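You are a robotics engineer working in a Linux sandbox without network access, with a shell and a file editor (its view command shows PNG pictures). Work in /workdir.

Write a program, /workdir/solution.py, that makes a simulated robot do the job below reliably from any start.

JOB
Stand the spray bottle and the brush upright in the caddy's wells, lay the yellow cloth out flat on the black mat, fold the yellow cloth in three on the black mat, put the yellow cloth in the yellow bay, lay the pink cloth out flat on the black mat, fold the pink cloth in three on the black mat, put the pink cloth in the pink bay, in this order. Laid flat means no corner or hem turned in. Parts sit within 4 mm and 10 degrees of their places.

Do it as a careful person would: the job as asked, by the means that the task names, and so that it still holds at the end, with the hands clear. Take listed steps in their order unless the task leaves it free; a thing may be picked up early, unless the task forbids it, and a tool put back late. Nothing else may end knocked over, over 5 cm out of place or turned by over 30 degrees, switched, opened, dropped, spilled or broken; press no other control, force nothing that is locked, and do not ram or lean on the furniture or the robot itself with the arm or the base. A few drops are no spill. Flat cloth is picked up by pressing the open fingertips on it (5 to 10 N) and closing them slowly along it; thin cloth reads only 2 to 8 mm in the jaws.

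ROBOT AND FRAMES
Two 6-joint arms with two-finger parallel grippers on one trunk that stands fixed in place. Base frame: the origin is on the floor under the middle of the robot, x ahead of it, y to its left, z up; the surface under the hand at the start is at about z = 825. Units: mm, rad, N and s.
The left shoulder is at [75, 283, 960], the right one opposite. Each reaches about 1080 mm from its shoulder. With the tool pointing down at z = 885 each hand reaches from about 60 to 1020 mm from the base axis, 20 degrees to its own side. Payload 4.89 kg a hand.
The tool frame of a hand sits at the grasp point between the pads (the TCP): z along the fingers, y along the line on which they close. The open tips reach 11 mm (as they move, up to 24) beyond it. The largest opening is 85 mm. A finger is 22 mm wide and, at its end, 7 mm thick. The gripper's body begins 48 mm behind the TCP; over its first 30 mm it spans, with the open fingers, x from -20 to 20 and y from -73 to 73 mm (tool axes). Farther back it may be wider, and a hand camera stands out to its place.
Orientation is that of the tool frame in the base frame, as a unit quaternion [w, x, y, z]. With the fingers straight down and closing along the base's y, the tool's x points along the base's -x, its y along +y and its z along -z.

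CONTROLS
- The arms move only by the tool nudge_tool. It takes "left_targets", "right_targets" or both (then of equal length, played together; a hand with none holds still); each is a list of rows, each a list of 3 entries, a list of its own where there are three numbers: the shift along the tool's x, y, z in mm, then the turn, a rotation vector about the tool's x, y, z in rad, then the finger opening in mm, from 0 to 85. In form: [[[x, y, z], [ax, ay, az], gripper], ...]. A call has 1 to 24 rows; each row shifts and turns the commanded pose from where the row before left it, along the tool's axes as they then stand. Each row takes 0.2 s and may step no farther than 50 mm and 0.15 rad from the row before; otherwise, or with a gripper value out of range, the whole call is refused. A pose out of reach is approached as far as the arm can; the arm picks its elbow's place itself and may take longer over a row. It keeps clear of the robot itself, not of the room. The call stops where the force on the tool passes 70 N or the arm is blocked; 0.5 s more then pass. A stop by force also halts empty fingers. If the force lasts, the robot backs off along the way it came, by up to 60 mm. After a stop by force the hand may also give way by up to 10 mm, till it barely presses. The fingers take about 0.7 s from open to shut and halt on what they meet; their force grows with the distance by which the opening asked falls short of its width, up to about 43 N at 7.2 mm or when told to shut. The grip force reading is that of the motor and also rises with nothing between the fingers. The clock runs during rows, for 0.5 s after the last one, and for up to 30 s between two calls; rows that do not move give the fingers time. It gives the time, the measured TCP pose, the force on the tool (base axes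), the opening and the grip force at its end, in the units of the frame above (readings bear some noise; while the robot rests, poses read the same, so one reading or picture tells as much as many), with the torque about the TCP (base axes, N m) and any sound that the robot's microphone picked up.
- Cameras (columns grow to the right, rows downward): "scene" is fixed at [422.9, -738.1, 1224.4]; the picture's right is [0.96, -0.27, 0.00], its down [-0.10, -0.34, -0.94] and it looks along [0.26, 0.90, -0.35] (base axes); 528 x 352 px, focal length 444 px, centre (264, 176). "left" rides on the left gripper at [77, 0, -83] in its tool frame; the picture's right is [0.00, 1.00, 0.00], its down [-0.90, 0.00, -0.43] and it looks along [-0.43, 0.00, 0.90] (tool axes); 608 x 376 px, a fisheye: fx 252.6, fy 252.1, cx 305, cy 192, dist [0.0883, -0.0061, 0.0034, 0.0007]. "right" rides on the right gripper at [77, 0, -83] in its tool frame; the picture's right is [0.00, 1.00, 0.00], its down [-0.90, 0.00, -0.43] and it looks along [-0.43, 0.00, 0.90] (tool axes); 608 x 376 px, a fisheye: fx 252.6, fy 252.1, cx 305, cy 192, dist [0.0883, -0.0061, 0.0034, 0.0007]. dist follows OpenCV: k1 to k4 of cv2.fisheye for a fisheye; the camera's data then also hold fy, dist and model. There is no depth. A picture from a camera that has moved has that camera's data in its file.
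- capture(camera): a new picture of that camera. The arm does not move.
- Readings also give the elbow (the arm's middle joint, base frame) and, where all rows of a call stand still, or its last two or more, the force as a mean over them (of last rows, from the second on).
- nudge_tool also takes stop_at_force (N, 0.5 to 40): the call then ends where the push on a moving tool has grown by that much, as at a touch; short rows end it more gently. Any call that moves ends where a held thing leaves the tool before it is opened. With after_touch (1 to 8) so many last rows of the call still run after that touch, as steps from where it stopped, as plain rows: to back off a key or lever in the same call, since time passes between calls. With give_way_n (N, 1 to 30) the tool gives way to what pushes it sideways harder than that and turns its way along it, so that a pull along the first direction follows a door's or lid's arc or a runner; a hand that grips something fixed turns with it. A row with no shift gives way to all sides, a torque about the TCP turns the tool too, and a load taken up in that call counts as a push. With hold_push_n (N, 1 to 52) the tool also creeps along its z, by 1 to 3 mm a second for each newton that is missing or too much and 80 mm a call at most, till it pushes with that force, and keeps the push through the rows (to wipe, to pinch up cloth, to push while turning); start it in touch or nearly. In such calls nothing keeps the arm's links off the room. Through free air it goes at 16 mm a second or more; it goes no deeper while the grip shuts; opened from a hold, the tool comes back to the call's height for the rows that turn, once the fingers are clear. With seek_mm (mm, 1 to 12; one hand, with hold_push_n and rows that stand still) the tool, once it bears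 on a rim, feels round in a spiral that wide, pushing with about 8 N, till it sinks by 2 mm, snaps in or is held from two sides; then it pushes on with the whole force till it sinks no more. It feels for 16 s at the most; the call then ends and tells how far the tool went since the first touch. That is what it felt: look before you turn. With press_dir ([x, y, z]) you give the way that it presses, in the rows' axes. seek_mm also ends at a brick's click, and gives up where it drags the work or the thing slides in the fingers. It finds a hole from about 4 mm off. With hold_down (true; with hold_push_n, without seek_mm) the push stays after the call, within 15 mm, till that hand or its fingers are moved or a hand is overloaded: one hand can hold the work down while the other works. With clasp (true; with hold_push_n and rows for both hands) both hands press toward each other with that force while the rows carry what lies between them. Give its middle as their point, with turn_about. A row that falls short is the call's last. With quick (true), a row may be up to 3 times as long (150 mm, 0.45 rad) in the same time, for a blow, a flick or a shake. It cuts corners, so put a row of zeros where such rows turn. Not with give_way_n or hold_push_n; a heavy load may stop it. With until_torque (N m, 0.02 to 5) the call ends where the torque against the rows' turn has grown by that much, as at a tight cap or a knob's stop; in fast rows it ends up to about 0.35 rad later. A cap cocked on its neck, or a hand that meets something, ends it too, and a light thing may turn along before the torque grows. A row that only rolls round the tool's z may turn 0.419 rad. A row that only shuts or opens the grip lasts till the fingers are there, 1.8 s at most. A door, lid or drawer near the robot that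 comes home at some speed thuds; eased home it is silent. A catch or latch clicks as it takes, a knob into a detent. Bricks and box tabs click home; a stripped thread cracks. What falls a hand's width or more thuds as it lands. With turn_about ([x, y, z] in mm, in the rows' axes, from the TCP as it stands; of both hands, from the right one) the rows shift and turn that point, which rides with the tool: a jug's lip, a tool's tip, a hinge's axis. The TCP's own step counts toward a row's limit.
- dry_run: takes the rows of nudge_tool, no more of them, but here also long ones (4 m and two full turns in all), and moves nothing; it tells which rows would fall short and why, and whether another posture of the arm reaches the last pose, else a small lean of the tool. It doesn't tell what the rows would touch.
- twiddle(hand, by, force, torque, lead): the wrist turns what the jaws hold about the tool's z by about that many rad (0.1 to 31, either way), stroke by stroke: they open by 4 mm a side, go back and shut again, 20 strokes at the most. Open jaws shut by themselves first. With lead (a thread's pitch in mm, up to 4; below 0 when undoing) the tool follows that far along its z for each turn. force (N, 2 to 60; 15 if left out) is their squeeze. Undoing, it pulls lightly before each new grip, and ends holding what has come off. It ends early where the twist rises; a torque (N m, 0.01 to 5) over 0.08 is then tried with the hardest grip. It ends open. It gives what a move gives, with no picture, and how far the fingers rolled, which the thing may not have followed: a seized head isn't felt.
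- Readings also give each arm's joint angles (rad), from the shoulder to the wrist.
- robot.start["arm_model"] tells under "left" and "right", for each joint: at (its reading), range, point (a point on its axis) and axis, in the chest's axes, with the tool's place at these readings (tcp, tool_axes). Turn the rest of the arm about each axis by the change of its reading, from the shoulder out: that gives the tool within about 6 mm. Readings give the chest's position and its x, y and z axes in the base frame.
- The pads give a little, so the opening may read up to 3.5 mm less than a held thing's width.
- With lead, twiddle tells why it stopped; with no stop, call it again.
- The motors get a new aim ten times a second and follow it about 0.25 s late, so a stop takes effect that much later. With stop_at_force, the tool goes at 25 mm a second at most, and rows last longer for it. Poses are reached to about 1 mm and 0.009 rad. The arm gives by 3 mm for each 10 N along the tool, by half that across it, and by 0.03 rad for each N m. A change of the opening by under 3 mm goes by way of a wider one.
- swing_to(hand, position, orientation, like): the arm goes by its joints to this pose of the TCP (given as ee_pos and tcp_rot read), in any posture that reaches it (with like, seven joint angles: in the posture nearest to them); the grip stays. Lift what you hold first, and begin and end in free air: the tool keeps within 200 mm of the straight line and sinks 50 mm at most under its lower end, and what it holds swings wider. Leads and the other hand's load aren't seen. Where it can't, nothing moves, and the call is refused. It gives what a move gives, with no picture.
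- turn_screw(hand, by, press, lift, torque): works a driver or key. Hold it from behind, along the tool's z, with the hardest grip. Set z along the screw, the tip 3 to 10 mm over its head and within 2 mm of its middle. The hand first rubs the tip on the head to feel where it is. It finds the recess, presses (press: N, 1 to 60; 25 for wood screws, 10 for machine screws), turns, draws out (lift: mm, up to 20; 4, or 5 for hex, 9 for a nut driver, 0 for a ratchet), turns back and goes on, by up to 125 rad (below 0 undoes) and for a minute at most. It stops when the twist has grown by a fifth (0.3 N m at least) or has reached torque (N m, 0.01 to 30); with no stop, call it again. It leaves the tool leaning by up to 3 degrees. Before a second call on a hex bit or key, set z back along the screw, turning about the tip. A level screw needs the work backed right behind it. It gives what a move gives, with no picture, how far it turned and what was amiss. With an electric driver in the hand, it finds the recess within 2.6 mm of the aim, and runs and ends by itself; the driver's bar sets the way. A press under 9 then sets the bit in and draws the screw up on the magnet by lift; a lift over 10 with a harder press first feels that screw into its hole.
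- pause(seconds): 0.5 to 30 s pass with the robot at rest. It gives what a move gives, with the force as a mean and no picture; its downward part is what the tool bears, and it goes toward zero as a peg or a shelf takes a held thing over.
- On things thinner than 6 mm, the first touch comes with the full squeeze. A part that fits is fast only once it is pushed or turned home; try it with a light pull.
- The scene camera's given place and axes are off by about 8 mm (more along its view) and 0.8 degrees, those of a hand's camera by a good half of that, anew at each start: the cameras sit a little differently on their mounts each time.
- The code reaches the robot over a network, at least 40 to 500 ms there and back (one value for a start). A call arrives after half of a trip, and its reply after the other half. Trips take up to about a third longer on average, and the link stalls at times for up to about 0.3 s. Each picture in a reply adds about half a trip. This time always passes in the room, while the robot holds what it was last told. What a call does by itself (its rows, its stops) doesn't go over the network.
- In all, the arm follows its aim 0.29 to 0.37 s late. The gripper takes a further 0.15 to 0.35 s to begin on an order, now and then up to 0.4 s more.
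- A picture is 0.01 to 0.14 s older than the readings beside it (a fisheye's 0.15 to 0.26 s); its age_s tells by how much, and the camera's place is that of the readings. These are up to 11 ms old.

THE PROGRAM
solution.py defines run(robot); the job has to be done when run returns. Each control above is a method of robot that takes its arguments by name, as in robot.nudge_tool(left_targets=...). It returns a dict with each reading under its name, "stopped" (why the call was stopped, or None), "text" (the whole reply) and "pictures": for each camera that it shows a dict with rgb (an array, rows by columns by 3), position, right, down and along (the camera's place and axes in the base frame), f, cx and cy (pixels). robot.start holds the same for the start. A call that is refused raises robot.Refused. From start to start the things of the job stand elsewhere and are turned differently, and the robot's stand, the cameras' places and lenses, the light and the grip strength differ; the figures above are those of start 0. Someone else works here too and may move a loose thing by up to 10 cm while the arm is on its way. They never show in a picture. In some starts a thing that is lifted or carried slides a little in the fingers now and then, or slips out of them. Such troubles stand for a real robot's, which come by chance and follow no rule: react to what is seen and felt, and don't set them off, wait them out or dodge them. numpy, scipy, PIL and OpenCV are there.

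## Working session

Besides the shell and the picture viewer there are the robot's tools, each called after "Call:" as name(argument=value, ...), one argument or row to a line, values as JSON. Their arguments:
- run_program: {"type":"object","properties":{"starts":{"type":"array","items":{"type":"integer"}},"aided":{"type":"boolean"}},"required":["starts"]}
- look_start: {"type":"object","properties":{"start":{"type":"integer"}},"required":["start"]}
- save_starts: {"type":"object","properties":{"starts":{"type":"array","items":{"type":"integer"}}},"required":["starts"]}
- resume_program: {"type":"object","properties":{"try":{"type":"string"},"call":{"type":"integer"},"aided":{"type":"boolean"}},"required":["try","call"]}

Start 0 reads:
t: 0.0
left_ee_pos: [537.7, 337.3, 1123.7]
left_tcp_rot: [0.0, 0.0, 1.0, 0.0]
left_ft_force: [0.5, -0.5, 0.9]
left_ft_torque: [0.01, 0.01, 0.02]
left_gripper_width: 85.1
left_grip_force: 0.0
left_joint angles: [-0.108, -0.061, 0.0, 1.679, 1.618, 1.571, -0.108]
left_elbow: [35.3, 409.7, 1381.4]
right_ee_pos: [466.9, -83.2, 1138.7]
right_tcp_rot: [0.0, 0.0, 1.0, 0.0]
right_ft_force: [0.4, -0.1, 0.0]
right_ft_torque: [-0.01, -0.04, 0.01]
right_gripper_width: 85.0
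right_grip_force: 0.0
right_joint angles: [0.435, 0.045, 0.0, 1.536, 1.581, 1.571, 0.435]
right_elbow: [73.0, -406.6, 1386.0]
chest position: [-0.1, -0.1, 960.1]
chest axes: [[1.0, 0.0, 0.0], [0.0, 1.0, 0.0], [0.0, 0.0, 1.0]]
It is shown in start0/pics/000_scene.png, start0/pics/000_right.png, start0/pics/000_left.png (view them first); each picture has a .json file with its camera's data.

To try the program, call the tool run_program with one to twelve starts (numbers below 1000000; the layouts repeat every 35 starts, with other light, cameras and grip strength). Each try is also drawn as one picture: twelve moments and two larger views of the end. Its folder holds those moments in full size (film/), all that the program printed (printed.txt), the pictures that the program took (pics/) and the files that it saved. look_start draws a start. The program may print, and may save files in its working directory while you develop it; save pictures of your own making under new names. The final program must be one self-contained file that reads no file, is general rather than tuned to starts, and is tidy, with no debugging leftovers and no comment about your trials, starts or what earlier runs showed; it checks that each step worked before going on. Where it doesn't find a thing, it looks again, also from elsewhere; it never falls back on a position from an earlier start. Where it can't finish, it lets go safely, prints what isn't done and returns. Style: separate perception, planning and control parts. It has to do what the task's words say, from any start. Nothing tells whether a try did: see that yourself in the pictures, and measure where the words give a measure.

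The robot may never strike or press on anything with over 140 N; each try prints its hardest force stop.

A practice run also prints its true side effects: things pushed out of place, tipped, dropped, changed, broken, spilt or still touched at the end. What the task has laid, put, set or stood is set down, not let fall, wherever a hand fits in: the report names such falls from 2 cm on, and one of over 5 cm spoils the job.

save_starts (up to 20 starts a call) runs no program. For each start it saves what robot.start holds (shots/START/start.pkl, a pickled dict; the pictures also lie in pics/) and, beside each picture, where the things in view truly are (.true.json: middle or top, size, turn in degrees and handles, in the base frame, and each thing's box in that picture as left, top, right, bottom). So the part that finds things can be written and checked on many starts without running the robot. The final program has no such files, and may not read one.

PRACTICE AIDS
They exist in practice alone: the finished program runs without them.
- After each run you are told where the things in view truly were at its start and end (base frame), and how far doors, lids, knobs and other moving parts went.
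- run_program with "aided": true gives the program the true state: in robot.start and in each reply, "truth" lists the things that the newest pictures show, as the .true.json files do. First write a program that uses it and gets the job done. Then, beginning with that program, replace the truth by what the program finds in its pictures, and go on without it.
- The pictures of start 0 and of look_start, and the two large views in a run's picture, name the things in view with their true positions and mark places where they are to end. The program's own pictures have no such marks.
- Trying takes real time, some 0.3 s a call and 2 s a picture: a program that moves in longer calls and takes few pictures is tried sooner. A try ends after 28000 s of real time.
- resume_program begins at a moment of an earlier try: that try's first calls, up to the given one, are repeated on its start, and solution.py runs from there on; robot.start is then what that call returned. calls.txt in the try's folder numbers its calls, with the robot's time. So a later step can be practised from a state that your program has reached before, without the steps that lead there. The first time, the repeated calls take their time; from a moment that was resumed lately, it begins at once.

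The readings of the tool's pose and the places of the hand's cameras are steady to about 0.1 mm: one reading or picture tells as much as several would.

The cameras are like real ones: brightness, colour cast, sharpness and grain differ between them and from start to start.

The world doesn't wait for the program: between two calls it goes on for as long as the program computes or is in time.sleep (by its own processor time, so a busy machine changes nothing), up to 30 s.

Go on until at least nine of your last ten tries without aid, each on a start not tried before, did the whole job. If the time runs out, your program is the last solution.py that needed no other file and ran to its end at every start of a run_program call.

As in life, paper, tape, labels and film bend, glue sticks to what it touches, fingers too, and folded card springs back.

```bash
cd /workdir; ls -laR . | head -50; cat start0/pics/*.json; nproc; free -g; python3 -c "import cv2, scipy, numpy; print(cv2.__version__, scipy.__version__, numpy.__version__)"; pip list 2>/dev/null
```

```text
.:
total 16
drwxr-xr-x  4 agent agent 4096 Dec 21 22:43 .
drwxr-xr-x 22 root  root  4096 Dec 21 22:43 ..
drwxr-xr-x  2 agent agent 4096 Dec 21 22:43 pics
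drwxr-xr-x  3 agent agent 4096 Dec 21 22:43 start0

./pics:
total 8
drwxr-xr-x 2 agent agent 4096 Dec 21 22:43 .
drwxr-xr-x 4 agent agent 4096 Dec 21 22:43 ..

./start0:
total 12
drwxr-xr-x 3 agent agent 4096 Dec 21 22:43 .
drwxr-xr-x 4 agent agent 4096 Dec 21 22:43 ..
drwxr-xr-x 2 agent agent 4096 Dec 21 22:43 pics

./start0/pics:
total 928
drwxr-xr-x 2 agent agent   4096 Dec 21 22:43 .
drwxr-xr-x 3 agent agent   4096 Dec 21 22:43 ..
-rw-r--r-- 1 agent agent    267 Jan  1  1970 000_left.json
-rw-r--r-- 1 agent agent 313775 Jan  1  1970 000_left.png
-rw-r--r-- 1 agent agent    267 Jan  1  1970 000_right.json
-rw-r--r-- 1 agent agent 336247 Jan  1  1970 000_right.png
-rw-r--r-- 1 agent agent    197 Jan  1  1970 000_scene.json
-rw-r--r-- 1 agent agent 270721 Jan  1  1970 000_scene.png
{"position": [460.8, 338.1, 1206.1], "right": [0.0003, 1.0, -0.0002], "down": [0.9028, -0.0001, 0.43], "along": [0.43, -0.0003, -0.9028], "f": 252.6, "cx": 305.0, "cy": 192.0, "fy": 252.1, "dist": [0.0883, -0.0061, 0.0034, 0.0007], "model": "fisheye", "age_s": 0.175}{"position": [390.0, -82.3, 1222.0], "right": [0.0006, 1.0, -0.0003], "down": [0.9029, -0.0004, 0.43], "along": [0.43, -0.0004, -0.9029], "f": 252.6, "cx": 305.0, "cy": 192.0, "fy": 252.1, "dist": [0.0883, -0.0061, 0.0034, 0.0007], "model": "fisheye", "age_s": 0.186}{"position": [422.9, -738.1, 1224.4], "right": [0.9621, -0.2728, 0.0], "down": [-0.0951, -0.3354, -0.9373], "along": [0.2557, 0.9017, -0.3486], "f": 444.4, "cx": 264.0, "cy": 176.0, "age_s": 0.086}2
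               total        used        free      shared  buff/cache   available
Mem:               3           0           3           0           0           3
Swap:              0           0           0
4.12.0 1.16.1 2.3.5
```

View /workdir/start0/pics/000_scene.png

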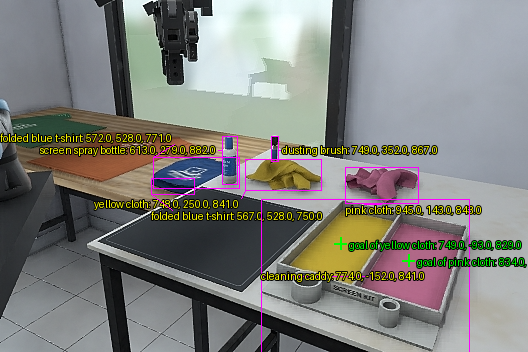

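View /workdir/start0/pics/000_right.png

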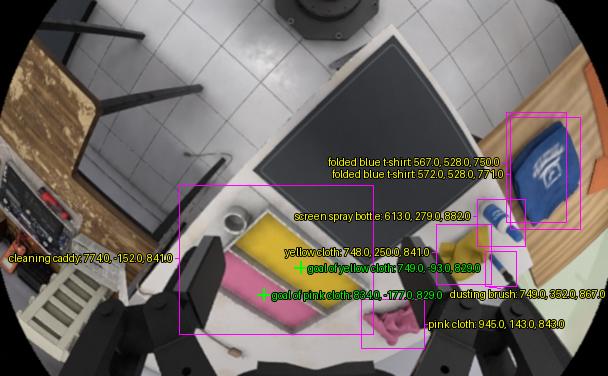

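View /workdir/start0/pics/000_left.png

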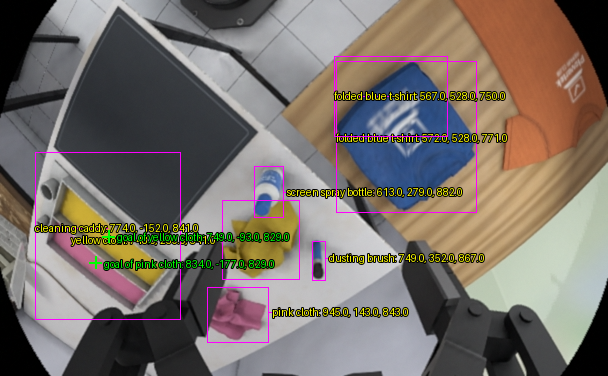

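Call:
save_starts(
  starts=[0,1,2,3,4,5,6,7,8,9,10,11,12,13,14,15,16,17,18,19],
)

```text
shots/0: start.pkl, pics/000_scene.true.json, pics/000_right.true.json, pics/000_left.true.json
shots/1: start.pkl, pics/000_scene.true.json, pics/000_right.true.json, pics/000_left.true.json
shots/2: start.pkl, pics/000_scene.true.json, pics/000_right.true.json, pics/000_left.true.json
shots/3: start.pkl, pics/000_scene.true.json, pics/000_right.true.json, pics/000_left.true.json
shots/4: start.pkl, pics/000_scene.true.json, pics/000_right.true.json, pics/000_left.true.json
shots/5: start.pkl, pics/000_scene.true.json, pics/000_right.true.json, pics/000_left.true.json
shots/6: start.pkl, pics/000_scene.true.json, pics/000_right.true.json, pics/000_left.true.json
shots/7: start.pkl, pics/000_scene.true.json, pics/000_right.true.json, pics/000_left.true.json
shots/8: start.pkl, pics/000_scene.true.json, pics/000_right.true.json, pics/000_left.true.json
shots/9: start.pkl, pics/000_scene.true.json, pics/000_right.true.json, pics/000_left.true.json
shots/10: start.pkl, pics/000_scene.true.json, pics/000_right.true.json, pics/000_left.true.json
shots/11: start.pkl, pics/000_scene.true.json, pics/000_right.true.json, pics/000_left.true.json
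shots/12: start.pkl, pics/000_scene.true.json, pics/000_right.true.json, pics/000_left.true.json
shots/13: start.pkl, pics/000_scene.true.json, pics/000_right.true.json, pics/000_left.true.json
shots/14: start.pkl, pics/000_scene.true.json, pics/000_right.true.json, pics/000_left.true.json
shots/15: start.pkl, pics/000_scene.true.json, pics/000_right.true.json, pics/000_left.true.json
shots/16: start.pkl, pics/000_scene.true.json, pics/000_right.true.json, pics/000_left.true.json
shots/17: start.pkl, pics/000_scene.true.json, pics/000_right.true.json, pics/000_left.true.json
shots/18: start.pkl, pics/000_scene.true.json, pics/000_right.true.json, pics/000_left.true.json
shots/19: start.pkl, pics/000_scene.true.json, pics/000_right.true.json, pics/000_left.true.json
```

```bash
cd /workdir; ls -R shots/0; cat shots/0/pics/*.true.json; python3 -c "
import pickle
s=pickle.load(open('shots/0/start.pkl','rb'))
for k,v in s.items():
    if k=='pictures':
        for c,p in v.items(): print(c,{a:(b if a!='rgb' else b.shape) for a,b in p.items()})
    else: print(k,repr(v))
"
```

```text
shots/0:
pics
start.pkl

shots/0/pics:
000_left.json
000_left.png
000_left.true.json
000_right.json
000_right.png
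000_right.true.json
000_scene.json
000_scene.png
000_scene.true.json
{"time_s": 0.0, "things": [{"name": "screen spray bottle", "centre": [613.0, 279.0, 882.0], "size": [34.0, 34.0, 114.0], "yaw": 19.0, "tilt": 0, "foot_top_z": [825.0, 939.0], "box": [254, 166, 283, 217]}, {"name": "dusting brush", "centre": [749.0, 352.0, 867.0], "size": [19.0, 19.0, 85.0], "yaw": -40.0, "tilt": 0, "foot_top_z": [825.0, 910.0], "box": [312, 241, 325, 280]}, {"name": "yellow cloth", "centre": [748.0, 250.0, 841.0], "corners": [[829.0, 225.0, 836.0], [697.0, 320.0, 829.0], [656.0, 303.0, 826.0], [767.0, 170.0, 833.0]], "top_z": 874.0, "box": [222, 200, 299, 279]}, {"name": "black mat", "top": [541.0, 42.0, 827.0], "size": [306.0, 306.0], "yaw": -135.0}, {"name": "yellow bay", "top": [749.0, -93.0, 829.0], "size": [114.0, 280.0], "yaw": -45.0}, {"name": "pink cloth", "centre": [945.0, 143.0, 843.0], "corners": [[1048.0, 145.0, 841.0], [929.0, 243.0, 826.0], [869.0, 169.0, 842.0], [921.0, 54.0, 837.0]], "top_z": 876.0, "box": [207, 287, 268, 342]}, {"name": "pink bay", "top": [834.0, -177.0, 829.0], "size": [114.0, 280.0], "yaw": -45.0}, {"name": "folded blue t-shirt", "centre": [572.0, 528.0, 771.0], "size": [215.0, 244.0, 21.0], "yaw": -44.0, "tilt": 0, "foot_top_z": [761.0, 781.0], "box": [336, 61, 476, 212]}, {"name": "folded blue t-shirt", "centre": [567.0, 528.0, 750.0], "size": [215.0, 244.0, 21.0], "yaw": -46.0, "tilt": 0, "foot_top_z": [738.0, 762.0], "box": [334, 56, 447, 136]}, {"name": "cleaning caddy", "centre": [774.0, -152.0, 841.0], "size": [244.0, 338.0, 32.0], "yaw": -45.0, "tilt": 0, "foot_top_z": [825.0, 857.0], "box": [35, 152, 180, 319]}]}{"time_s": 0.0, "things": [{"name": "screen spray bottle", "centre": [613.0, 279.0, 882.0], "size": [34.0, 34.0, 114.0], "yaw": 19.0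, "tilt": 0, "foot_top_z": [825.0, 939.0], "box": [477, 199, 525, 246]}, {"name": "dusting brush", "centre": [749.0, 352.0, 867.0], "size": [19.0, 19.0, 85.0], "yaw": -40.0, "tilt": 0, "foot_top_z": [825.0, 910.0], "box": [485, 251, 516, 286]}, {"name": "yellow cloth", "centre": [748.0, 250.0, 841.0], "corners": [[829.0, 225.0, 836.0], [697.0, 320.0, 829.0], [656.0, 303.0, 826.0], [767.0, 170.0, 833.0]], "top_z": 874.0, "box": [436, 224, 491, 284]}, {"name": "black mat", "top": [541.0, 42.0, 827.0], "size": [306.0, 306.0], "yaw": -135.0}, {"name": "yellow bay", "top": [749.0, -93.0, 829.0], "size": [114.0, 280.0], "yaw": -45.0}, {"name": "pink cloth", "centre": [945.0, 143.0, 843.0], "corners": [[1048.0, 145.0, 841.0], [929.0, 243.0, 826.0], [869.0, 169.0, 842.0], [921.0, 54.0, 837.0]], "top_z": 876.0, "box": [361, 299, 424, 348]}, {"name": "pink bay", "top": [834.0, -177.0, 829.0], "size": [114.0, 280.0], "yaw": -45.0}, {"name": "folded blue t-shirt", "centre": [572.0, 528.0, 771.0], "size": [215.0, 244.0, 21.0], "yaw": -44.0, "tilt": 0, "foot_top_z": [761.0, 781.0], "box": [510, 117, 580, 229]}, {"name": "folded blue t-shirt", "centre": [567.0, 528.0, 750.0], "size": [215.0, 244.0, 21.0], "yaw": -46.0, "tilt": 0, "foot_top_z": [738.0, 762.0], "box": [506, 112, 566, 222]}, {"name": "cleaning caddy", "centre": [774.0, -152.0, 841.0], "size": [244.0, 338.0, 32.0], "yaw": -45.0, "tilt": 0, "foot_top_z": [825.0, 857.0], "box": [179, 185, 373, 334]}]}{"time_s": 0.0, "things": [{"name": "screen spray bottle", "centre": [613.0, 279.0, 882.0], "size": [34.0, 34.0, 114.0], "yaw": 19.0, "tilt": 0, "foot_top_z": [825.0, 939.0], "box": [222, 136, 237, 184]}, {"name": "dusting brush", "centre": [749.0, 352.0, 867.0], "size": [19.0, 19.0, 85.0], "yaw": -40.0, "tilt": 0, "foot_top_z":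 [825.0, 910.0], "box": [271, 136, 278, 161]}, {"name": "yellow cloth", "centre": [748.0, 250.0, 841.0], "corners": [[829.0, 225.0, 836.0], [697.0, 320.0, 829.0], [656.0, 303.0, 826.0], [767.0, 170.0, 833.0]], "top_z": 874.0, "box": [245, 159, 321, 190]}, {"name": "black mat", "top": [541.0, 42.0, 827.0], "size": [306.0, 306.0], "yaw": -135.0}, {"name": "yellow bay", "top": [749.0, -93.0, 829.0], "size": [114.0, 280.0], "yaw": -45.0}, {"name": "pink cloth", "centre": [945.0, 143.0, 843.0], "corners": [[1048.0, 145.0, 841.0], [929.0, 243.0, 826.0], [869.0, 169.0, 842.0], [921.0, 54.0, 837.0]], "top_z": 876.0, "box": [345, 167, 418, 203]}, {"name": "pink bay", "top": [834.0, -177.0, 829.0], "size": [114.0, 280.0], "yaw": -45.0}, {"name": "folded blue t-shirt", "centre": [572.0, 528.0, 771.0], "size": [215.0, 244.0, 21.0], "yaw": -44.0, "tilt": 0, "foot_top_z": [761.0, 781.0], "box": [153, 157, 239, 188]}, {"name": "folded blue t-shirt", "centre": [567.0, 528.0, 750.0], "size": [215.0, 244.0, 21.0], "yaw": -46.0, "tilt": 0, "foot_top_z": [738.0, 762.0], "box": [151, 178, 194, 194]}, {"name": "cleaning caddy", "centre": [774.0, -152.0, 841.0], "size": [244.0, 338.0, 32.0], "yaw": -45.0, "tilt": 0, "foot_top_z": [825.0, 857.0], "box": [261, 199, 469, 352]}]}stopped None
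text 't: 0.0\nleft_ee_pos: [537.7, 337.3, 1123.7]\nleft_tcp_rot: [0.0, 0.0, 1.0, 0.0]\nleft_ft_force: [0.5, -0.5, 0.9]\nleft_ft_torque: [0.01, 0.01, 0.02]\nleft_gripper_width: 85.1\nleft_grip_force: 0.0\nleft_joint angles: [-0.108, -0.061, 0.0, 1.679, 1.618, 1.571, -0.108]\nleft_elbow: [35.3, 409.7, 1381.4]\nright_ee_pos: [466.9, -83.2, 1138.7]\nright_tcp_rot: [0.0, 0.0, 1.0, 0.0]\nright_ft_force: [0.4, -0.1, 0.0]\nright_ft_torque: [-0.01, -0.04, 0.01]\nright_gripper_width: 85.0\nright_grip_force: 0.0\nright_joint angles: [0.435, 0.045, 0.0, 1.536, 1.581, 1.571, 0.435]\nright_elbow: [73.0, -406.6, 1386.0]\nchest position: [-0.1, -0.1, 960.1]\nchest axes: [[1.0, 0.0, 0.0], [0.0, 1.0, 0.0], [0.0, 0.0, 1.0]]'
t 0.0
left_ee_pos [537.7, 337.3, 1123.7]
left_tcp_rot [0.0, 0.0, 1.0, 0.0]
left_ft_force [0.5, -0.5, 0.9]
left_ft_torque [0.01, 0.01, 0.02]
left_gripper_width 85.1
left_grip_force 0.0
left_joint angles [-0.108, -0.061, 0.0, 1.679, 1.618, 1.571, -0.108]
left_elbow [35.3, 409.7, 1381.4]
right_ee_pos [466.9, -83.2, 1138.7]
right_tcp_rot [0.0, 0.0, 1.0, 0.0]
right_ft_force [0.4, -0.1, 0.0]
right_ft_torque [-0.01, -0.04, 0.01]
right_gripper_width 85.0
right_grip_force 0.0
right_joint angles [0.435, 0.045, 0.0, 1.536, 1.581, 1.571, 0.435]
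right_elbow [73.0, -406.6, 1386.0]
chest position [-0.1, -0.1, 960.1]
chest axes [[1.0, 0.0, 0.0], [0.0, 1.0, 0.0], [0.0, 0.0, 1.0]]
scene {'position': array([ 422.9, -738.1, 1224.4]), 'right': array([ 0.9621, -0.2728,  0.    ]), 'down': array([-0.0951, -0.3354, -0.9373]), 'along': array([ 0.2557,  0.9017, -0.3486]), 'f': 444.4, 'cx': 264.0, 'cy': 176.0, 'age_s': 0.086, 'rgb': (352, 528, 3)}
right {'position': array([ 390. ,  -82.3, 1222. ]), 'right': array([ 6.e-04,  1.e+00, -3.e-04]), 'down': array([ 9.029e-01, -4.000e-04,  4.300e-01]), 'along': array([ 4.300e-01, -4.000e-04, -9.029e-01]), 'f': 252.6, 'cx': 305.0, 'cy': 192.0, 'fy': 252.1, 'dist': array([ 0.0883, -0.0061,  0.0034,  0.0007]), 'model': 'fisheye', 'age_s': 0.186, 'rgb': (376, 608, 3)}
left {'position': array([ 460.8,  338.1, 1206.1]), 'right': array([ 3.e-04,  1.e+00, -2.e-04]), 'down': array([ 9.028e-01, -1.000e-04,  4.300e-01]), 'along': array([ 4.300e-01, -3.000e-04, -9.028e-01]), 'f': 252.6, 'cx': 305.0, 'cy': 192.0, 'fy': 252.1, 'dist': array([ 0.0883, -0.0061,  0.0034,  0.0007]), 'model': 'fisheye', 'age_s': 0.175, 'rgb': (376, 608, 3)}
arm_model {'left': {'at': [-0.10873, -0.06039, 0.0, 1.67848, 1.61827, 1.5708, -0.10873], 'range': [[-2.96706, 2.96706], [-1.65806, 1.95477], [0.0, 0.0], [0.03491, 2.86234], [-1.15192, 4.76475], [-2.96706, 2.96706], [-3.05433, 3.05433]], 'point': [[60.0, 420.0, 0.0], [75.0, 282.8, 0.0], [75.0, 282.8, 0.0], [35.3, 410.3, 424.2], [424.5, 452.8, 405.6], [438.3, 326.5, 405.6], [537.7, 337.4, 305.6]], 'axis': [[0.0, 0.0, -1.0], [-0.1086, 0.9941, 0.0], [0.0, 0.0, 0.0], [-0.1086, 0.9941, 0.0], [0.1086, -0.9941, 0.0], [0.9941, 0.1086, 0.0], [0.0, 0.0, 1.0]], 'slides': [False, False, False, False, False, False, False], 'tcp': [537.7, 337.4, 163.6], 'tool_axes': [[-1.0, 0.0, 0.0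], [0.0, 1.0, 0.0], [0.0, 0.0, -1.0]]}, 'right': {'at': [0.43494, 0.04468, 0.0, 1.53572, 1.5804, 1.5708, 0.43494], 'range': [[-2.96706, 2.96706], [-1.65806, 1.95477], [0.0, 0.0], [0.03491, 2.86234], [-1.15192, 4.76475], [-2.96706, 2.96706], [-3.05433, 3.05433]], 'point': [[60.0, -420.0, 0.0], [1.9, -294.8, 0.0], [1.9, -294.8, 0.0], [74.3, -405.7, 424.6], [429.8, -240.5, 420.8], [376.2, -125.3, 420.8], [466.9, -83.2, 320.8]], 'axis': [[0.0, 0.0, 1.0], [-0.4213, 0.9069, 0.0], [0.0, 0.0, 0.0], [-0.4213, 0.9069, 0.0], [0.4213, -0.9069, 0.0], [-0.9069, -0.4213, 0.0], [0.0, 0.0, -1.0]], 'slides': [False, False, False, False, False, False, False], 'tcp': [466.9, -83.2, 178.8], 'tool_axes': [[-1.0, 0.0, 0.0], [0.0, 1.0, 0.0], [0.0, 0.0, -1.0]]}}
```

Call:
save_starts(
  starts=[20,21,22,23,24,25,26,27,28,29,30,31,32,33,34],
)

```text
shots/20: start.pkl, pics/000_scene.true.json, pics/000_right.true.json, pics/000_left.true.json
shots/21: start.pkl, pics/000_scene.true.json, pics/000_right.true.json, pics/000_left.true.json
shots/22: start.pkl, pics/000_scene.true.json, pics/000_right.true.json, pics/000_left.true.json
shots/23: start.pkl, pics/000_scene.true.json, pics/000_right.true.json, pics/000_left.true.json
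shots/24: start.pkl, pics/000_scene.true.json, pics/000_right.true.json, pics/000_left.true.json
shots/25: start.pkl, pics/000_scene.true.json, pics/000_right.true.json, pics/000_left.true.json
shots/26: start.pkl, pics/000_scene.true.json, pics/000_right.true.json, pics/000_left.true.json
shots/27: start.pkl, pics/000_scene.true.json, pics/000_right.true.json, pics/000_left.true.json
shots/28: start.pkl, pics/000_scene.true.json, pics/000_right.true.json, pics/000_left.true.json
shots/29: start.pkl, pics/000_scene.true.json, pics/000_right.true.json, pics/000_left.true.json
shots/30: start.pkl, pics/000_scene.true.json, pics/000_right.true.json, pics/000_left.true.json
shots/31: start.pkl, pics/000_scene.true.json, pics/000_right.true.json, pics/000_left.true.json
shots/32: start.pkl, pics/000_scene.true.json, pics/000_right.true.json, pics/000_left.true.json
shots/33: start.pkl, pics/000_scene.true.json, pics/000_right.true.json, pics/000_left.true.json
shots/34: start.pkl, pics/000_scene.true.json, pics/000_right.true.json, pics/000_left.true.json
```

```bash
cd /workdir; mkdir -p dev; cat > dev/summ.py <<'E'
import json,pickle,numpy as np,cv2
for s in range(35):
    th={}
    for c in ['scene','left','right']:
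        for t in json.load(open(f'shots/{s}/pics/000_{c}.true.json'))['things']:
            th.setdefault(t['name'],t)
    st=pickle.load(open(f'shots/{s}/start.pkl','rb'))
    print(s,'L',st['left_ee_pos'],'R',st['right_ee_pos'],'cam',st['pictures']['scene']['position'], st['chest position'])
    for n,t in th.items():
        print('    ',n,{k:v for k,v in t.items() if k not in('name','box','tilt','corners')})
for c in ['scene','left','right']:
  for k in range(3):
    ims=[cv2.imread(f'shots/{s}/pics/000_{c}.png') for s in range(12*k,min(35,12*k+12))]
    while len(ims)<12: ims.append(ims[0]*0)
    for i,im in enumerate(ims): cv2.putText(im,str(12*k+i),(5,20),0,0.7,(0,0,255),2)
    cv2.imwrite(f'dev/m_{c}{k}.png',np.vstack([np.hstack(ims[3*r:3*r+3]) for r in range(4)]))
E
python3 dev/summ.py > dev/summ.txt; head -130 dev/summ.txt
```

```text
0 L [537.7, 337.3, 1123.7] R [466.9, -83.2, 1138.7] cam [ 422.9 -738.1 1224.4] [-0.1, -0.1, 960.1]
     screen spray bottle {'centre': [613.0, 279.0, 882.0], 'size': [34.0, 34.0, 114.0], 'yaw': 19.0, 'foot_top_z': [825.0, 939.0]}
     dusting brush {'centre': [749.0, 352.0, 867.0], 'size': [19.0, 19.0, 85.0], 'yaw': -40.0, 'foot_top_z': [825.0, 910.0]}
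     yellow cloth {'centre': [748.0, 250.0, 841.0], 'top_z': 874.0}
     black mat {'top': [541.0, 42.0, 827.0], 'size': [306.0, 306.0], 'yaw': -135.0}
     yellow bay {'top': [749.0, -93.0, 829.0], 'size': [114.0, 280.0], 'yaw': -45.0}
     pink cloth {'centre': [945.0, 143.0, 843.0], 'top_z': 876.0}
     pink bay {'top': [834.0, -177.0, 829.0], 'size': [114.0, 280.0], 'yaw': -45.0}
     folded blue t-shirt {'centre': [572.0, 528.0, 771.0], 'size': [215.0, 244.0, 21.0], 'yaw': -44.0, 'foot_top_z': [761.0, 781.0]}
     cleaning caddy {'centre': [774.0, -152.0, 841.0], 'size': [244.0, 338.0, 32.0], 'yaw': -45.0, 'foot_top_z': [825.0, 857.0]}
1 L [510.9, 338.1, 1164.0] R [551.0, -103.5, 1123.9] cam [1476.6  -58.4 1335.6] [-0.1, 0.2, 960.0]
     screen spray bottle {'centre': [706.0, 159.0, 882.0], 'size': [34.0, 34.0, 114.0], 'yaw': 34.0, 'foot_top_z': [825.0, 939.0]}
     dusting brush {'centre': [610.0, 263.0, 867.0], 'size': [19.0, 19.0, 85.0], 'yaw': -74.0, 'foot_top_z': [825.0, 910.0]}
     yellow cloth {'centre': [748.0, 250.0, 841.0], 'top_z': 874.0}
     black mat {'top': [541.0, 42.0, 827.0], 'size': [306.0, 306.0], 'yaw': -135.0}
     yellow bay {'top': [749.0, -92.0, 829.0], 'size': [114.0, 280.0], 'yaw': -45.0}
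     pink cloth {'centre': [935.0, 130.0, 841.0], 'top_z': 878.0}
     pink bay {'top': [834.0, -177.0, 829.0], 'size': [114.0, 280.0], 'yaw': -45.0}
     cleaning caddy {'centre': [774.0, -152.0, 841.0], 'size': [244.0, 338.0, 32.0], 'yaw': -45.0, 'foot_top_z': [825.0, 857.0]}
     folded blue t-shirt {'centre': [572.0, 528.0, 771.0], 'size': [215.0, 244.0, 21.0], 'yaw': -44.0, 'foot_top_z': [761.0, 781.0]}
2 L [472.0, 302.4, 1150.0] R [467.9, -76.9, 1148.1] cam [1534.9   -9.5 1180.9] [0.2, -0.0, 960.1]
     screen spray bottle {'centre': [639.0, 230.0, 882.0], 'size': [34.0, 34.0, 114.0], 'yaw': -74.0, 'foot_top_z': [825.0, 939.0]}
     dusting brush {'centre': [819.0, 333.0, 867.0], 'size': [19.0, 19.0, 85.0], 'yaw': -11.0, 'foot_top_z': [825.0, 910.0]}
     yellow cloth {'centre': [748.0, 250.0, 841.0], 'top_z': 874.0}
     black mat {'top': [541.0, 42.0, 827.0], 'size': [306.0, 306.0], 'yaw': -135.0}
     yellow bay {'top': [749.0, -93.0, 829.0], 'size': [114.0, 280.0], 'yaw': -45.0}
     pink cloth {'centre': [950.0, 84.0, 843.0], 'top_z': 879.0}
     pink bay {'top': [834.0, -177.0, 829.0], 'size': [114.0, 280.0], 'yaw': -45.0}
     cleaning caddy {'centre': [774.0, -152.0, 841.0], 'size': [244.0, 338.0, 32.0], 'yaw': -45.0, 'foot_top_z': [825.0, 857.0]}
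3 L [525.1, 383.0, 1074.5] R [543.9, -136.2, 1121.5] cam [ 367.2 -737.4 1124.1] [0.2, 0.1, 960.0]
     screen spray bottle {'centre': [646.0, 227.0, 882.0], 'size': [34.0, 34.0, 114.0], 'yaw': 84.0, 'foot_top_z': [825.0, 939.0]}
     dusting brush {'centre': [802.0, 297.0, 867.0], 'size': [19.0, 19.0, 85.0], 'yaw': -33.0, 'foot_top_z': [825.0, 910.0]}
     yellow cloth {'centre': [748.0, 250.0, 841.0], 'top_z': 874.0}
     black mat {'top': [541.0, 42.0, 827.0], 'size': [306.0, 306.0], 'yaw': -135.0}
     yellow bay {'top': [749.0, -92.0, 829.0], 'size': [114.0, 280.0], 'yaw': -45.0}
     pink cloth {'centre': [914.0, 121.0, 842.0], 'top_z': 878.0}
     pink bay {'top': [834.0, -177.0, 829.0], 'size': [114.0, 280.0], 'yaw': -45.0}
     folded blue t-shirt {'centre': [572.0, 528.0, 771.0], 'size': [215.0, 244.0, 21.0], 'yaw': -44.0, 'foot_top_z': [761.0, 781.0]}
     cleaning caddy {'centre': [774.0, -152.0, 841.0], 'size': [244.0, 338.0, 32.0], 'yaw': -45.0, 'foot_top_z': [825.0, 857.0]}
4 L [615.4, 401.0, 1123.7] R [539.8, -150.6, 1155.8] cam [ 816.8 -759.  1247.2] [0.1, -0.0, 959.9]
     screen spray bottle {'centre': [579.0, 284.0, 882.0], 'size': [34.0, 34.0, 114.0], 'yaw': -67.0, 'foot_top_z': [825.0, 939.0]}
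     dusting brush {'centre': [690.0, 179.0, 867.0], 'size': [19.0, 19.0, 85.0], 'yaw': -81.0, 'foot_top_z': [825.0, 910.0]}
     yellow cloth {'centre': [748.0, 250.0, 841.0], 'top_z': 874.0}
     black mat {'top': [541.0, 42.0, 827.0], 'size': [306.0, 306.0], 'yaw': -135.0}
     yellow bay {'top': [749.0, -93.0, 829.0], 'size': [114.0, 280.0], 'yaw': -45.0}
     pink cloth {'centre': [897.0, 98.0, 841.0], 'top_z': 873.0}
     pink bay {'top': [834.0, -177.0, 829.0], 'size': [114.0, 280.0], 'yaw': -45.0}
     folded blue t-shirt {'centre': [572.0, 528.0, 771.0], 'size': [215.0, 244.0, 21.0], 'yaw': -44.0, 'foot_top_z': [761.0, 781.0]}
     cleaning caddy {'centre': [774.0, -152.0, 841.0], 'size': [244.0, 338.0, 32.0], 'yaw': -45.0, 'foot_top_z': [825.0, 857.0]}
5 L [585.4, 296.8, 1169.5] R [640.9, -240.0, 1084.4] cam [1394.5 -336.6 1297.8] [0.2, -0.1, 960.0]
     screen spray bottle {'centre': [716.0, 141.0, 882.0], 'size': [34.0, 34.0, 114.0], 'yaw': 107.0, 'foot_top_z': [825.0, 939.0]}
     dusting brush {'centre': [675.0, 360.0, 867.0], 'size': [19.0, 19.0, 85.0], 'yaw': -29.0, 'foot_top_z': [825.0, 910.0]}
     yellow cloth {'centre': [748.0, 250.0, 841.0], 'top_z': 874.0}
     black mat {'top': [541.0, 42.0, 827.0], 'size': [306.0, 306.0], 'yaw': -135.0}
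     yellow bay {'top': [749.0, -92.0, 829.0], 'size': [114.0, 280.0], 'yaw': -45.0}
     pink cloth {'centre': [889.0, 95.0, 842.0], 'top_z': 874.0}
     pink bay {'top': [834.0, -177.0, 829.0], 'size': [114.0, 280.0], 'yaw': -45.0}
     cleaning caddy {'centre': [774.0, -152.0, 841.0], 'size': [244.0, 338.0, 32.0], 'yaw': -45.0, 'foot_top_z': [825.0, 857.0]}
6 L [611.0, 439.9, 1116.5] R [552.6, -93.8, 1067.3] cam [  574.8 -1132.1  1211.7] [-0.1, -0.0, 960.1]
     screen spray bottle {'centre': [649.0, 225.0, 882.0], 'size': [34.0, 34.0, 114.0], 'yaw': -46.0, 'foot_top_z': [825.0, 939.0]}
     dusting brush {'centre': [602.0, 289.0, 867.0], 'size': [19.0, 19.0, 85.0], 'yaw': -69.0, 'foot_top_z': [825.0, 910.0]}
     yellow cloth {'centre': [748.0, 250.0, 841.0], 'top_z': 874.0}
     black mat {'top': [541.0, 42.0, 827.0], 'size': [306.0, 306.0], 'yaw': -135.0}
     yellow bay {'top': [749.0, -92.0, 829.0], 'size': [114.0, 280.0], 'yaw': -45.0}
     pink cloth {'centre': [923.0, 137.0, 842.0], 'top_z': 874.0}
     pink bay {'top': [834.0, -177.0, 829.0], 'size': [114.0, 280.0], 'yaw': -45.0}
     cleaning caddy {'centre': [774.0, -152.0, 841.0], 'size': [244.0, 338.0, 32.0], 'yaw': -45.0, 'foot_top_z': [825.0, 857.0]}
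     folded blue t-shirt {'centre': [572.0, 528.0, 771.0], 'size': [215.0, 244.0, 21.0], 'yaw': -44.0, 'foot_top_z': [761.0, 781.0]}
7 L [593.1, 309.8, 1139.9] R [537.2, -160.1, 1138.3] cam [  56.7  655.4 1182.7] [-0.1, -0.1, 960.1]
     screen spray bottle {'centre': [775.0, 413.0, 882.0], 'size': [34.0, 34.0, 114.0], 'yaw': -171.0, 'foot_top_z': [825.0, 939.0]}
     dusting brush {'centre': [800.0, 310.0, 867.0], 'size': [19.0, 19.0, 85.0], 'yaw': -35.0, 'foot_top_z': [825.0, 910.0]}
     yellow cloth {'centre': [748.0, 250.0, 841.0], 'top_z': 874.0}
     black mat {'top': [541.0, 42.0, 827.0], 'size': [306.0, 306.0], 'yaw': -135.0}
     yellow bay {'top': [749.0, -93.0, 829.0], 'size': [114.0, 280.0], 'yaw': -45.0}
     pink cloth {'centre': [907.0, 97.0, 846.0], 'top_z': 885.0}
     pink bay {'top': [834.0, -177.0, 829.0], 'size': [114.0, 280.0], 'yaw': -45.0}
     cleaning caddy {'centre': [774.0, -152.0, 841.0], 'size': [244.0, 338.0, 32.0], 'yaw': -45.0, 'foot_top_z': [825.0, 857.0]}
     folded blue t-shirt {'centre': [572.0, 528.0, 771.0], 'size': [215.0, 244.0, 21.0], 'yaw': -44.0, 'foot_top_z': [761.0, 781.0]}
8 L [520.4, 318.9, 1132.0] R [627.6, -203.8, 1076.6] cam [ 978.8 -733.5 1176.8] [0.1, -0.1, 959.9]
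     screen spray bottle {'centre': [658.0, 239.0, 882.0], 'size': [34.0, 34.0, 114.0], 'yaw': -46.0, 'foot_top_z': [825.0, 939.0]}
     dusting brush {'centre': [815.0, 319.0, 867.0], 'size': [19.0, 19.0, 85.0], 'yaw': -63.0, 'foot_top_z': [825.0, 910.0]}
     yellow cloth {'centre': [748.0, 250.0, 841.0], 'top_z': 874.0}
     black mat {'top': [541.0, 42.0, 827.0], 'size': [306.0, 306.0], 'yaw': -135.0}
     yellow bay {'top': [749.0, -92.0, 829.0], 'size': [114.0, 280.0], 'yaw': -45.0}
     pink cloth {'centre': [952.0, 128.0, 843.0], 'top_z': 877.0}
     pink bay {'top': [834.0, -177.0, 829.0], 'size': [114.0, 280.0], 'yaw': -45.0}
     cleaning caddy {'centre': [774.0, -152.0, 841.0], 'size': [244.0, 338.0, 32.0], 'yaw': -45.0, 'foot_top_z': [825.0, 857.0]}
     folded blue t-shirt {'centre': [572.0, 528.0, 771.0], 'size': [215.0, 244.0, 21.0], 'yaw': -44.0, 'foot_top_z': [761.0, 781.0]}
9 L [466.1, 311.4, 1159.2] R [526.3, -192.7, 1097.8] cam [ 645.1 -795.4 1129. ] [0.1, -0.0, 960.0]
     screen spray bottle {'centre': [709.0, 161.0, 882.0], 'size': [34.0, 34.0, 114.0], 'yaw': 96.0, 'foot_top_z': [825.0, 939.0]}
     dusting brush {'centre': [638.0, 284.0, 867.0], 'size': [19.0, 19.0, 85.0], 'yaw': -43.0, 'foot_top_z': [825.0, 910.0]}
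     yellow cloth {'centre': [748.0, 250.0, 841.0], 'top_z': 874.0}
     black mat {'top': [541.0, 42.0, 827.0], 'size': [306.0, 306.0], 'yaw': -135.0}
     yellow bay {'top': [749.0, -93.0, 829.0], 'size': [114.0, 280.0], 'yaw': -45.0}
     pink cloth {'centre': [907.0, 78.0, 843.0], 'top_z': 882.0}
     pink bay {'top': [834.0, -177.0, 829.0], 'size': [114.0, 280.0], 'yaw': -45.0}
     cleaning caddy {'centre': [774.0, -152.0, 841.0], 'size': [244.0, 338.0, 32.0], 'yaw': -45.0, 'foot_top_z': [825.0, 857.0]}
10 L [474.8, 298.3, 1157.0] R [535.8, -164.5, 1141.5] cam [ 311.8  833.  1218.4] [0.1, 0.0, 960.0]
     screen spray bottle {'centre': [623.0, 281.0, 882.0], 'size': [34.0, 34.0, 114.0], 'yaw': 24.0, 'foot_top_z': [825.0, 939.0]}
     dusting brush {'centre': [829.0, 317.0, 867.0], 'size': [19.0, 19.0, 85.0], 'yaw': -17.0, 'foot_top_z': [825.0, 910.0]}
     yellow cloth {'centre': [748.0, 250.0, 841.0], 'top_z': 874.0}
     black mat {'top': [541.0, 42.0, 827.0], 'size': [306.0, 306.0], 'yaw': -135.0}
     yellow bay {'top': [749.0, -93.0, 829.0], 'size': [114.0, 280.0], 'yaw': -45.0}
     pink cloth {'centre': [931.0, 79.0, 844.0], 'top_z': 875.0}
     pink bay {'top': [834.0, -177.0, 829.0], 'size': [114.0, 280.0], 'yaw': -45.0}
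     cleaning caddy {'centre': [774.0, -152.0, 841.0], 'size': [244.0, 338.0, 32.0], 'yaw': -45.0, 'foot_top_z': [825.0, 857.0]}
11 L [605.4, 372.3, 1158.1] R [546.9, -122.9, 1154.0] cam [1520.4 -113.1 1310.9] [-0.1, 0.1, 960.1]
     screen spray bottle {'centre': [637.0, 266.0, 882.0], 'size': [34.0, 34.0, 114.0], 'yaw': 76.0, 'foot_top_z': [825.0, 939.0]}
     dusting brush {'centre': [776.0, 317.0, 867.0], 'size': [19.0, 19.0, 85.0], 'yaw': -39.0, 'foot_top_z': [825.0, 910.0]}
     yellow cloth {'centre': [784.0, 215.0, 841.0], 'top_z': 874.0}
     black mat {'top': [576.0, 6.0, 827.0], 'size': [306.0, 306.0], 'yaw': -135.0}
     yellow bay {'top': [784.0, -128.0, 829.0], 'size': [114.0, 280.0], 'yaw': -45.0}
     pink cloth {'centre': [978.0, 82.0, 842.0], 'top_z': 883.0}
     pink bay {'top': [869.0, -213.0, 829.0], 'size': [114.0, 280.0], 'yaw': -45.0}
     folded blue t-shirt {'centre': [607.0, 492.0, 771.0], 'size': [215.0, 244.0, 21.0], 'yaw': -44.0, 'foot_top_z': [761.0, 781.0]}
     cleaning caddy {'centre': [810.0, -187.0, 841.0], 'size': [244.0, 338.0, 32.0], 'yaw': -45.0, 'foot_top_z': [825.0, 857.0]}
12 L [493.2, 266.3, 1136.7] R [545.2, -130.2, 1116.6] cam [ 392.3  842.9 1297.8] [-0.1, 0.1, 959.9]
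     screen spray bottle {'centre': [668.0, 297.0, 882.0], 'size': [34.0, 34.0, 114.0], 'yaw': -61.0, 'foot_top_z': [825.0, 939.0]}
     dusting brush {'centre': [678.0, 365.0, 867.0], 'size': [19.0, 19.0, 85.0], 'yaw': -37.0, 'foot_top_z': [825.0, 910.0]}
     yellow cloth {'centre': [784.0, 286.0, 841.0], 'top_z': 874.0}
     black mat {'top': [576.0, 77.0, 827.0], 'size': [306.0, 306.0], 'yaw': -135.0}
     yellow bay {'top': [784.0, -57.0, 829.0], 'size': [114.0, 280.0], 'yaw': -45.0}
     pink cloth {'centre': [970.0, 125.0, 843.0], 'top_z': 878.0}
     pink bay {'top': [869.0, -142.0, 829.0], 'size': [114.0, 280.0], 'yaw': -45.0}
     cleaning caddy {'centre': [810.0, -117.0, 841.0], 'size': [244.0, 338.0, 32.0], 'yaw': -45.0, 'foot_top_z': [825.0, 857.0]}
13 L [532.0, 280.4, 1075.3] R [525.5, -195.1, 1072.7] cam [ 739.7 -750.8 1297. ] [0.1, 0.0, 960.0]
     screen spray bottle {'centre': [625.0, 274.0, 882.0], 'size': [34.0, 34.0, 114.0], 'yaw': -68.0, 'foot_top_z': [825.0, 939.0]}
     dusting brush {'centre': [849.0, 312.0, 867.0], 'size': [19.0, 19.0, 85.0], 'yaw': -11.0, 'foot_top_z': [825.0, 910.0]}
     yellow cloth {'centre': [748.0, 250.0, 841.0], 'top_z': 874.0}
     black mat {'top': [541.0, 42.0, 827.0], 'size': [306.0, 306.0], 'yaw': -135.0}
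```

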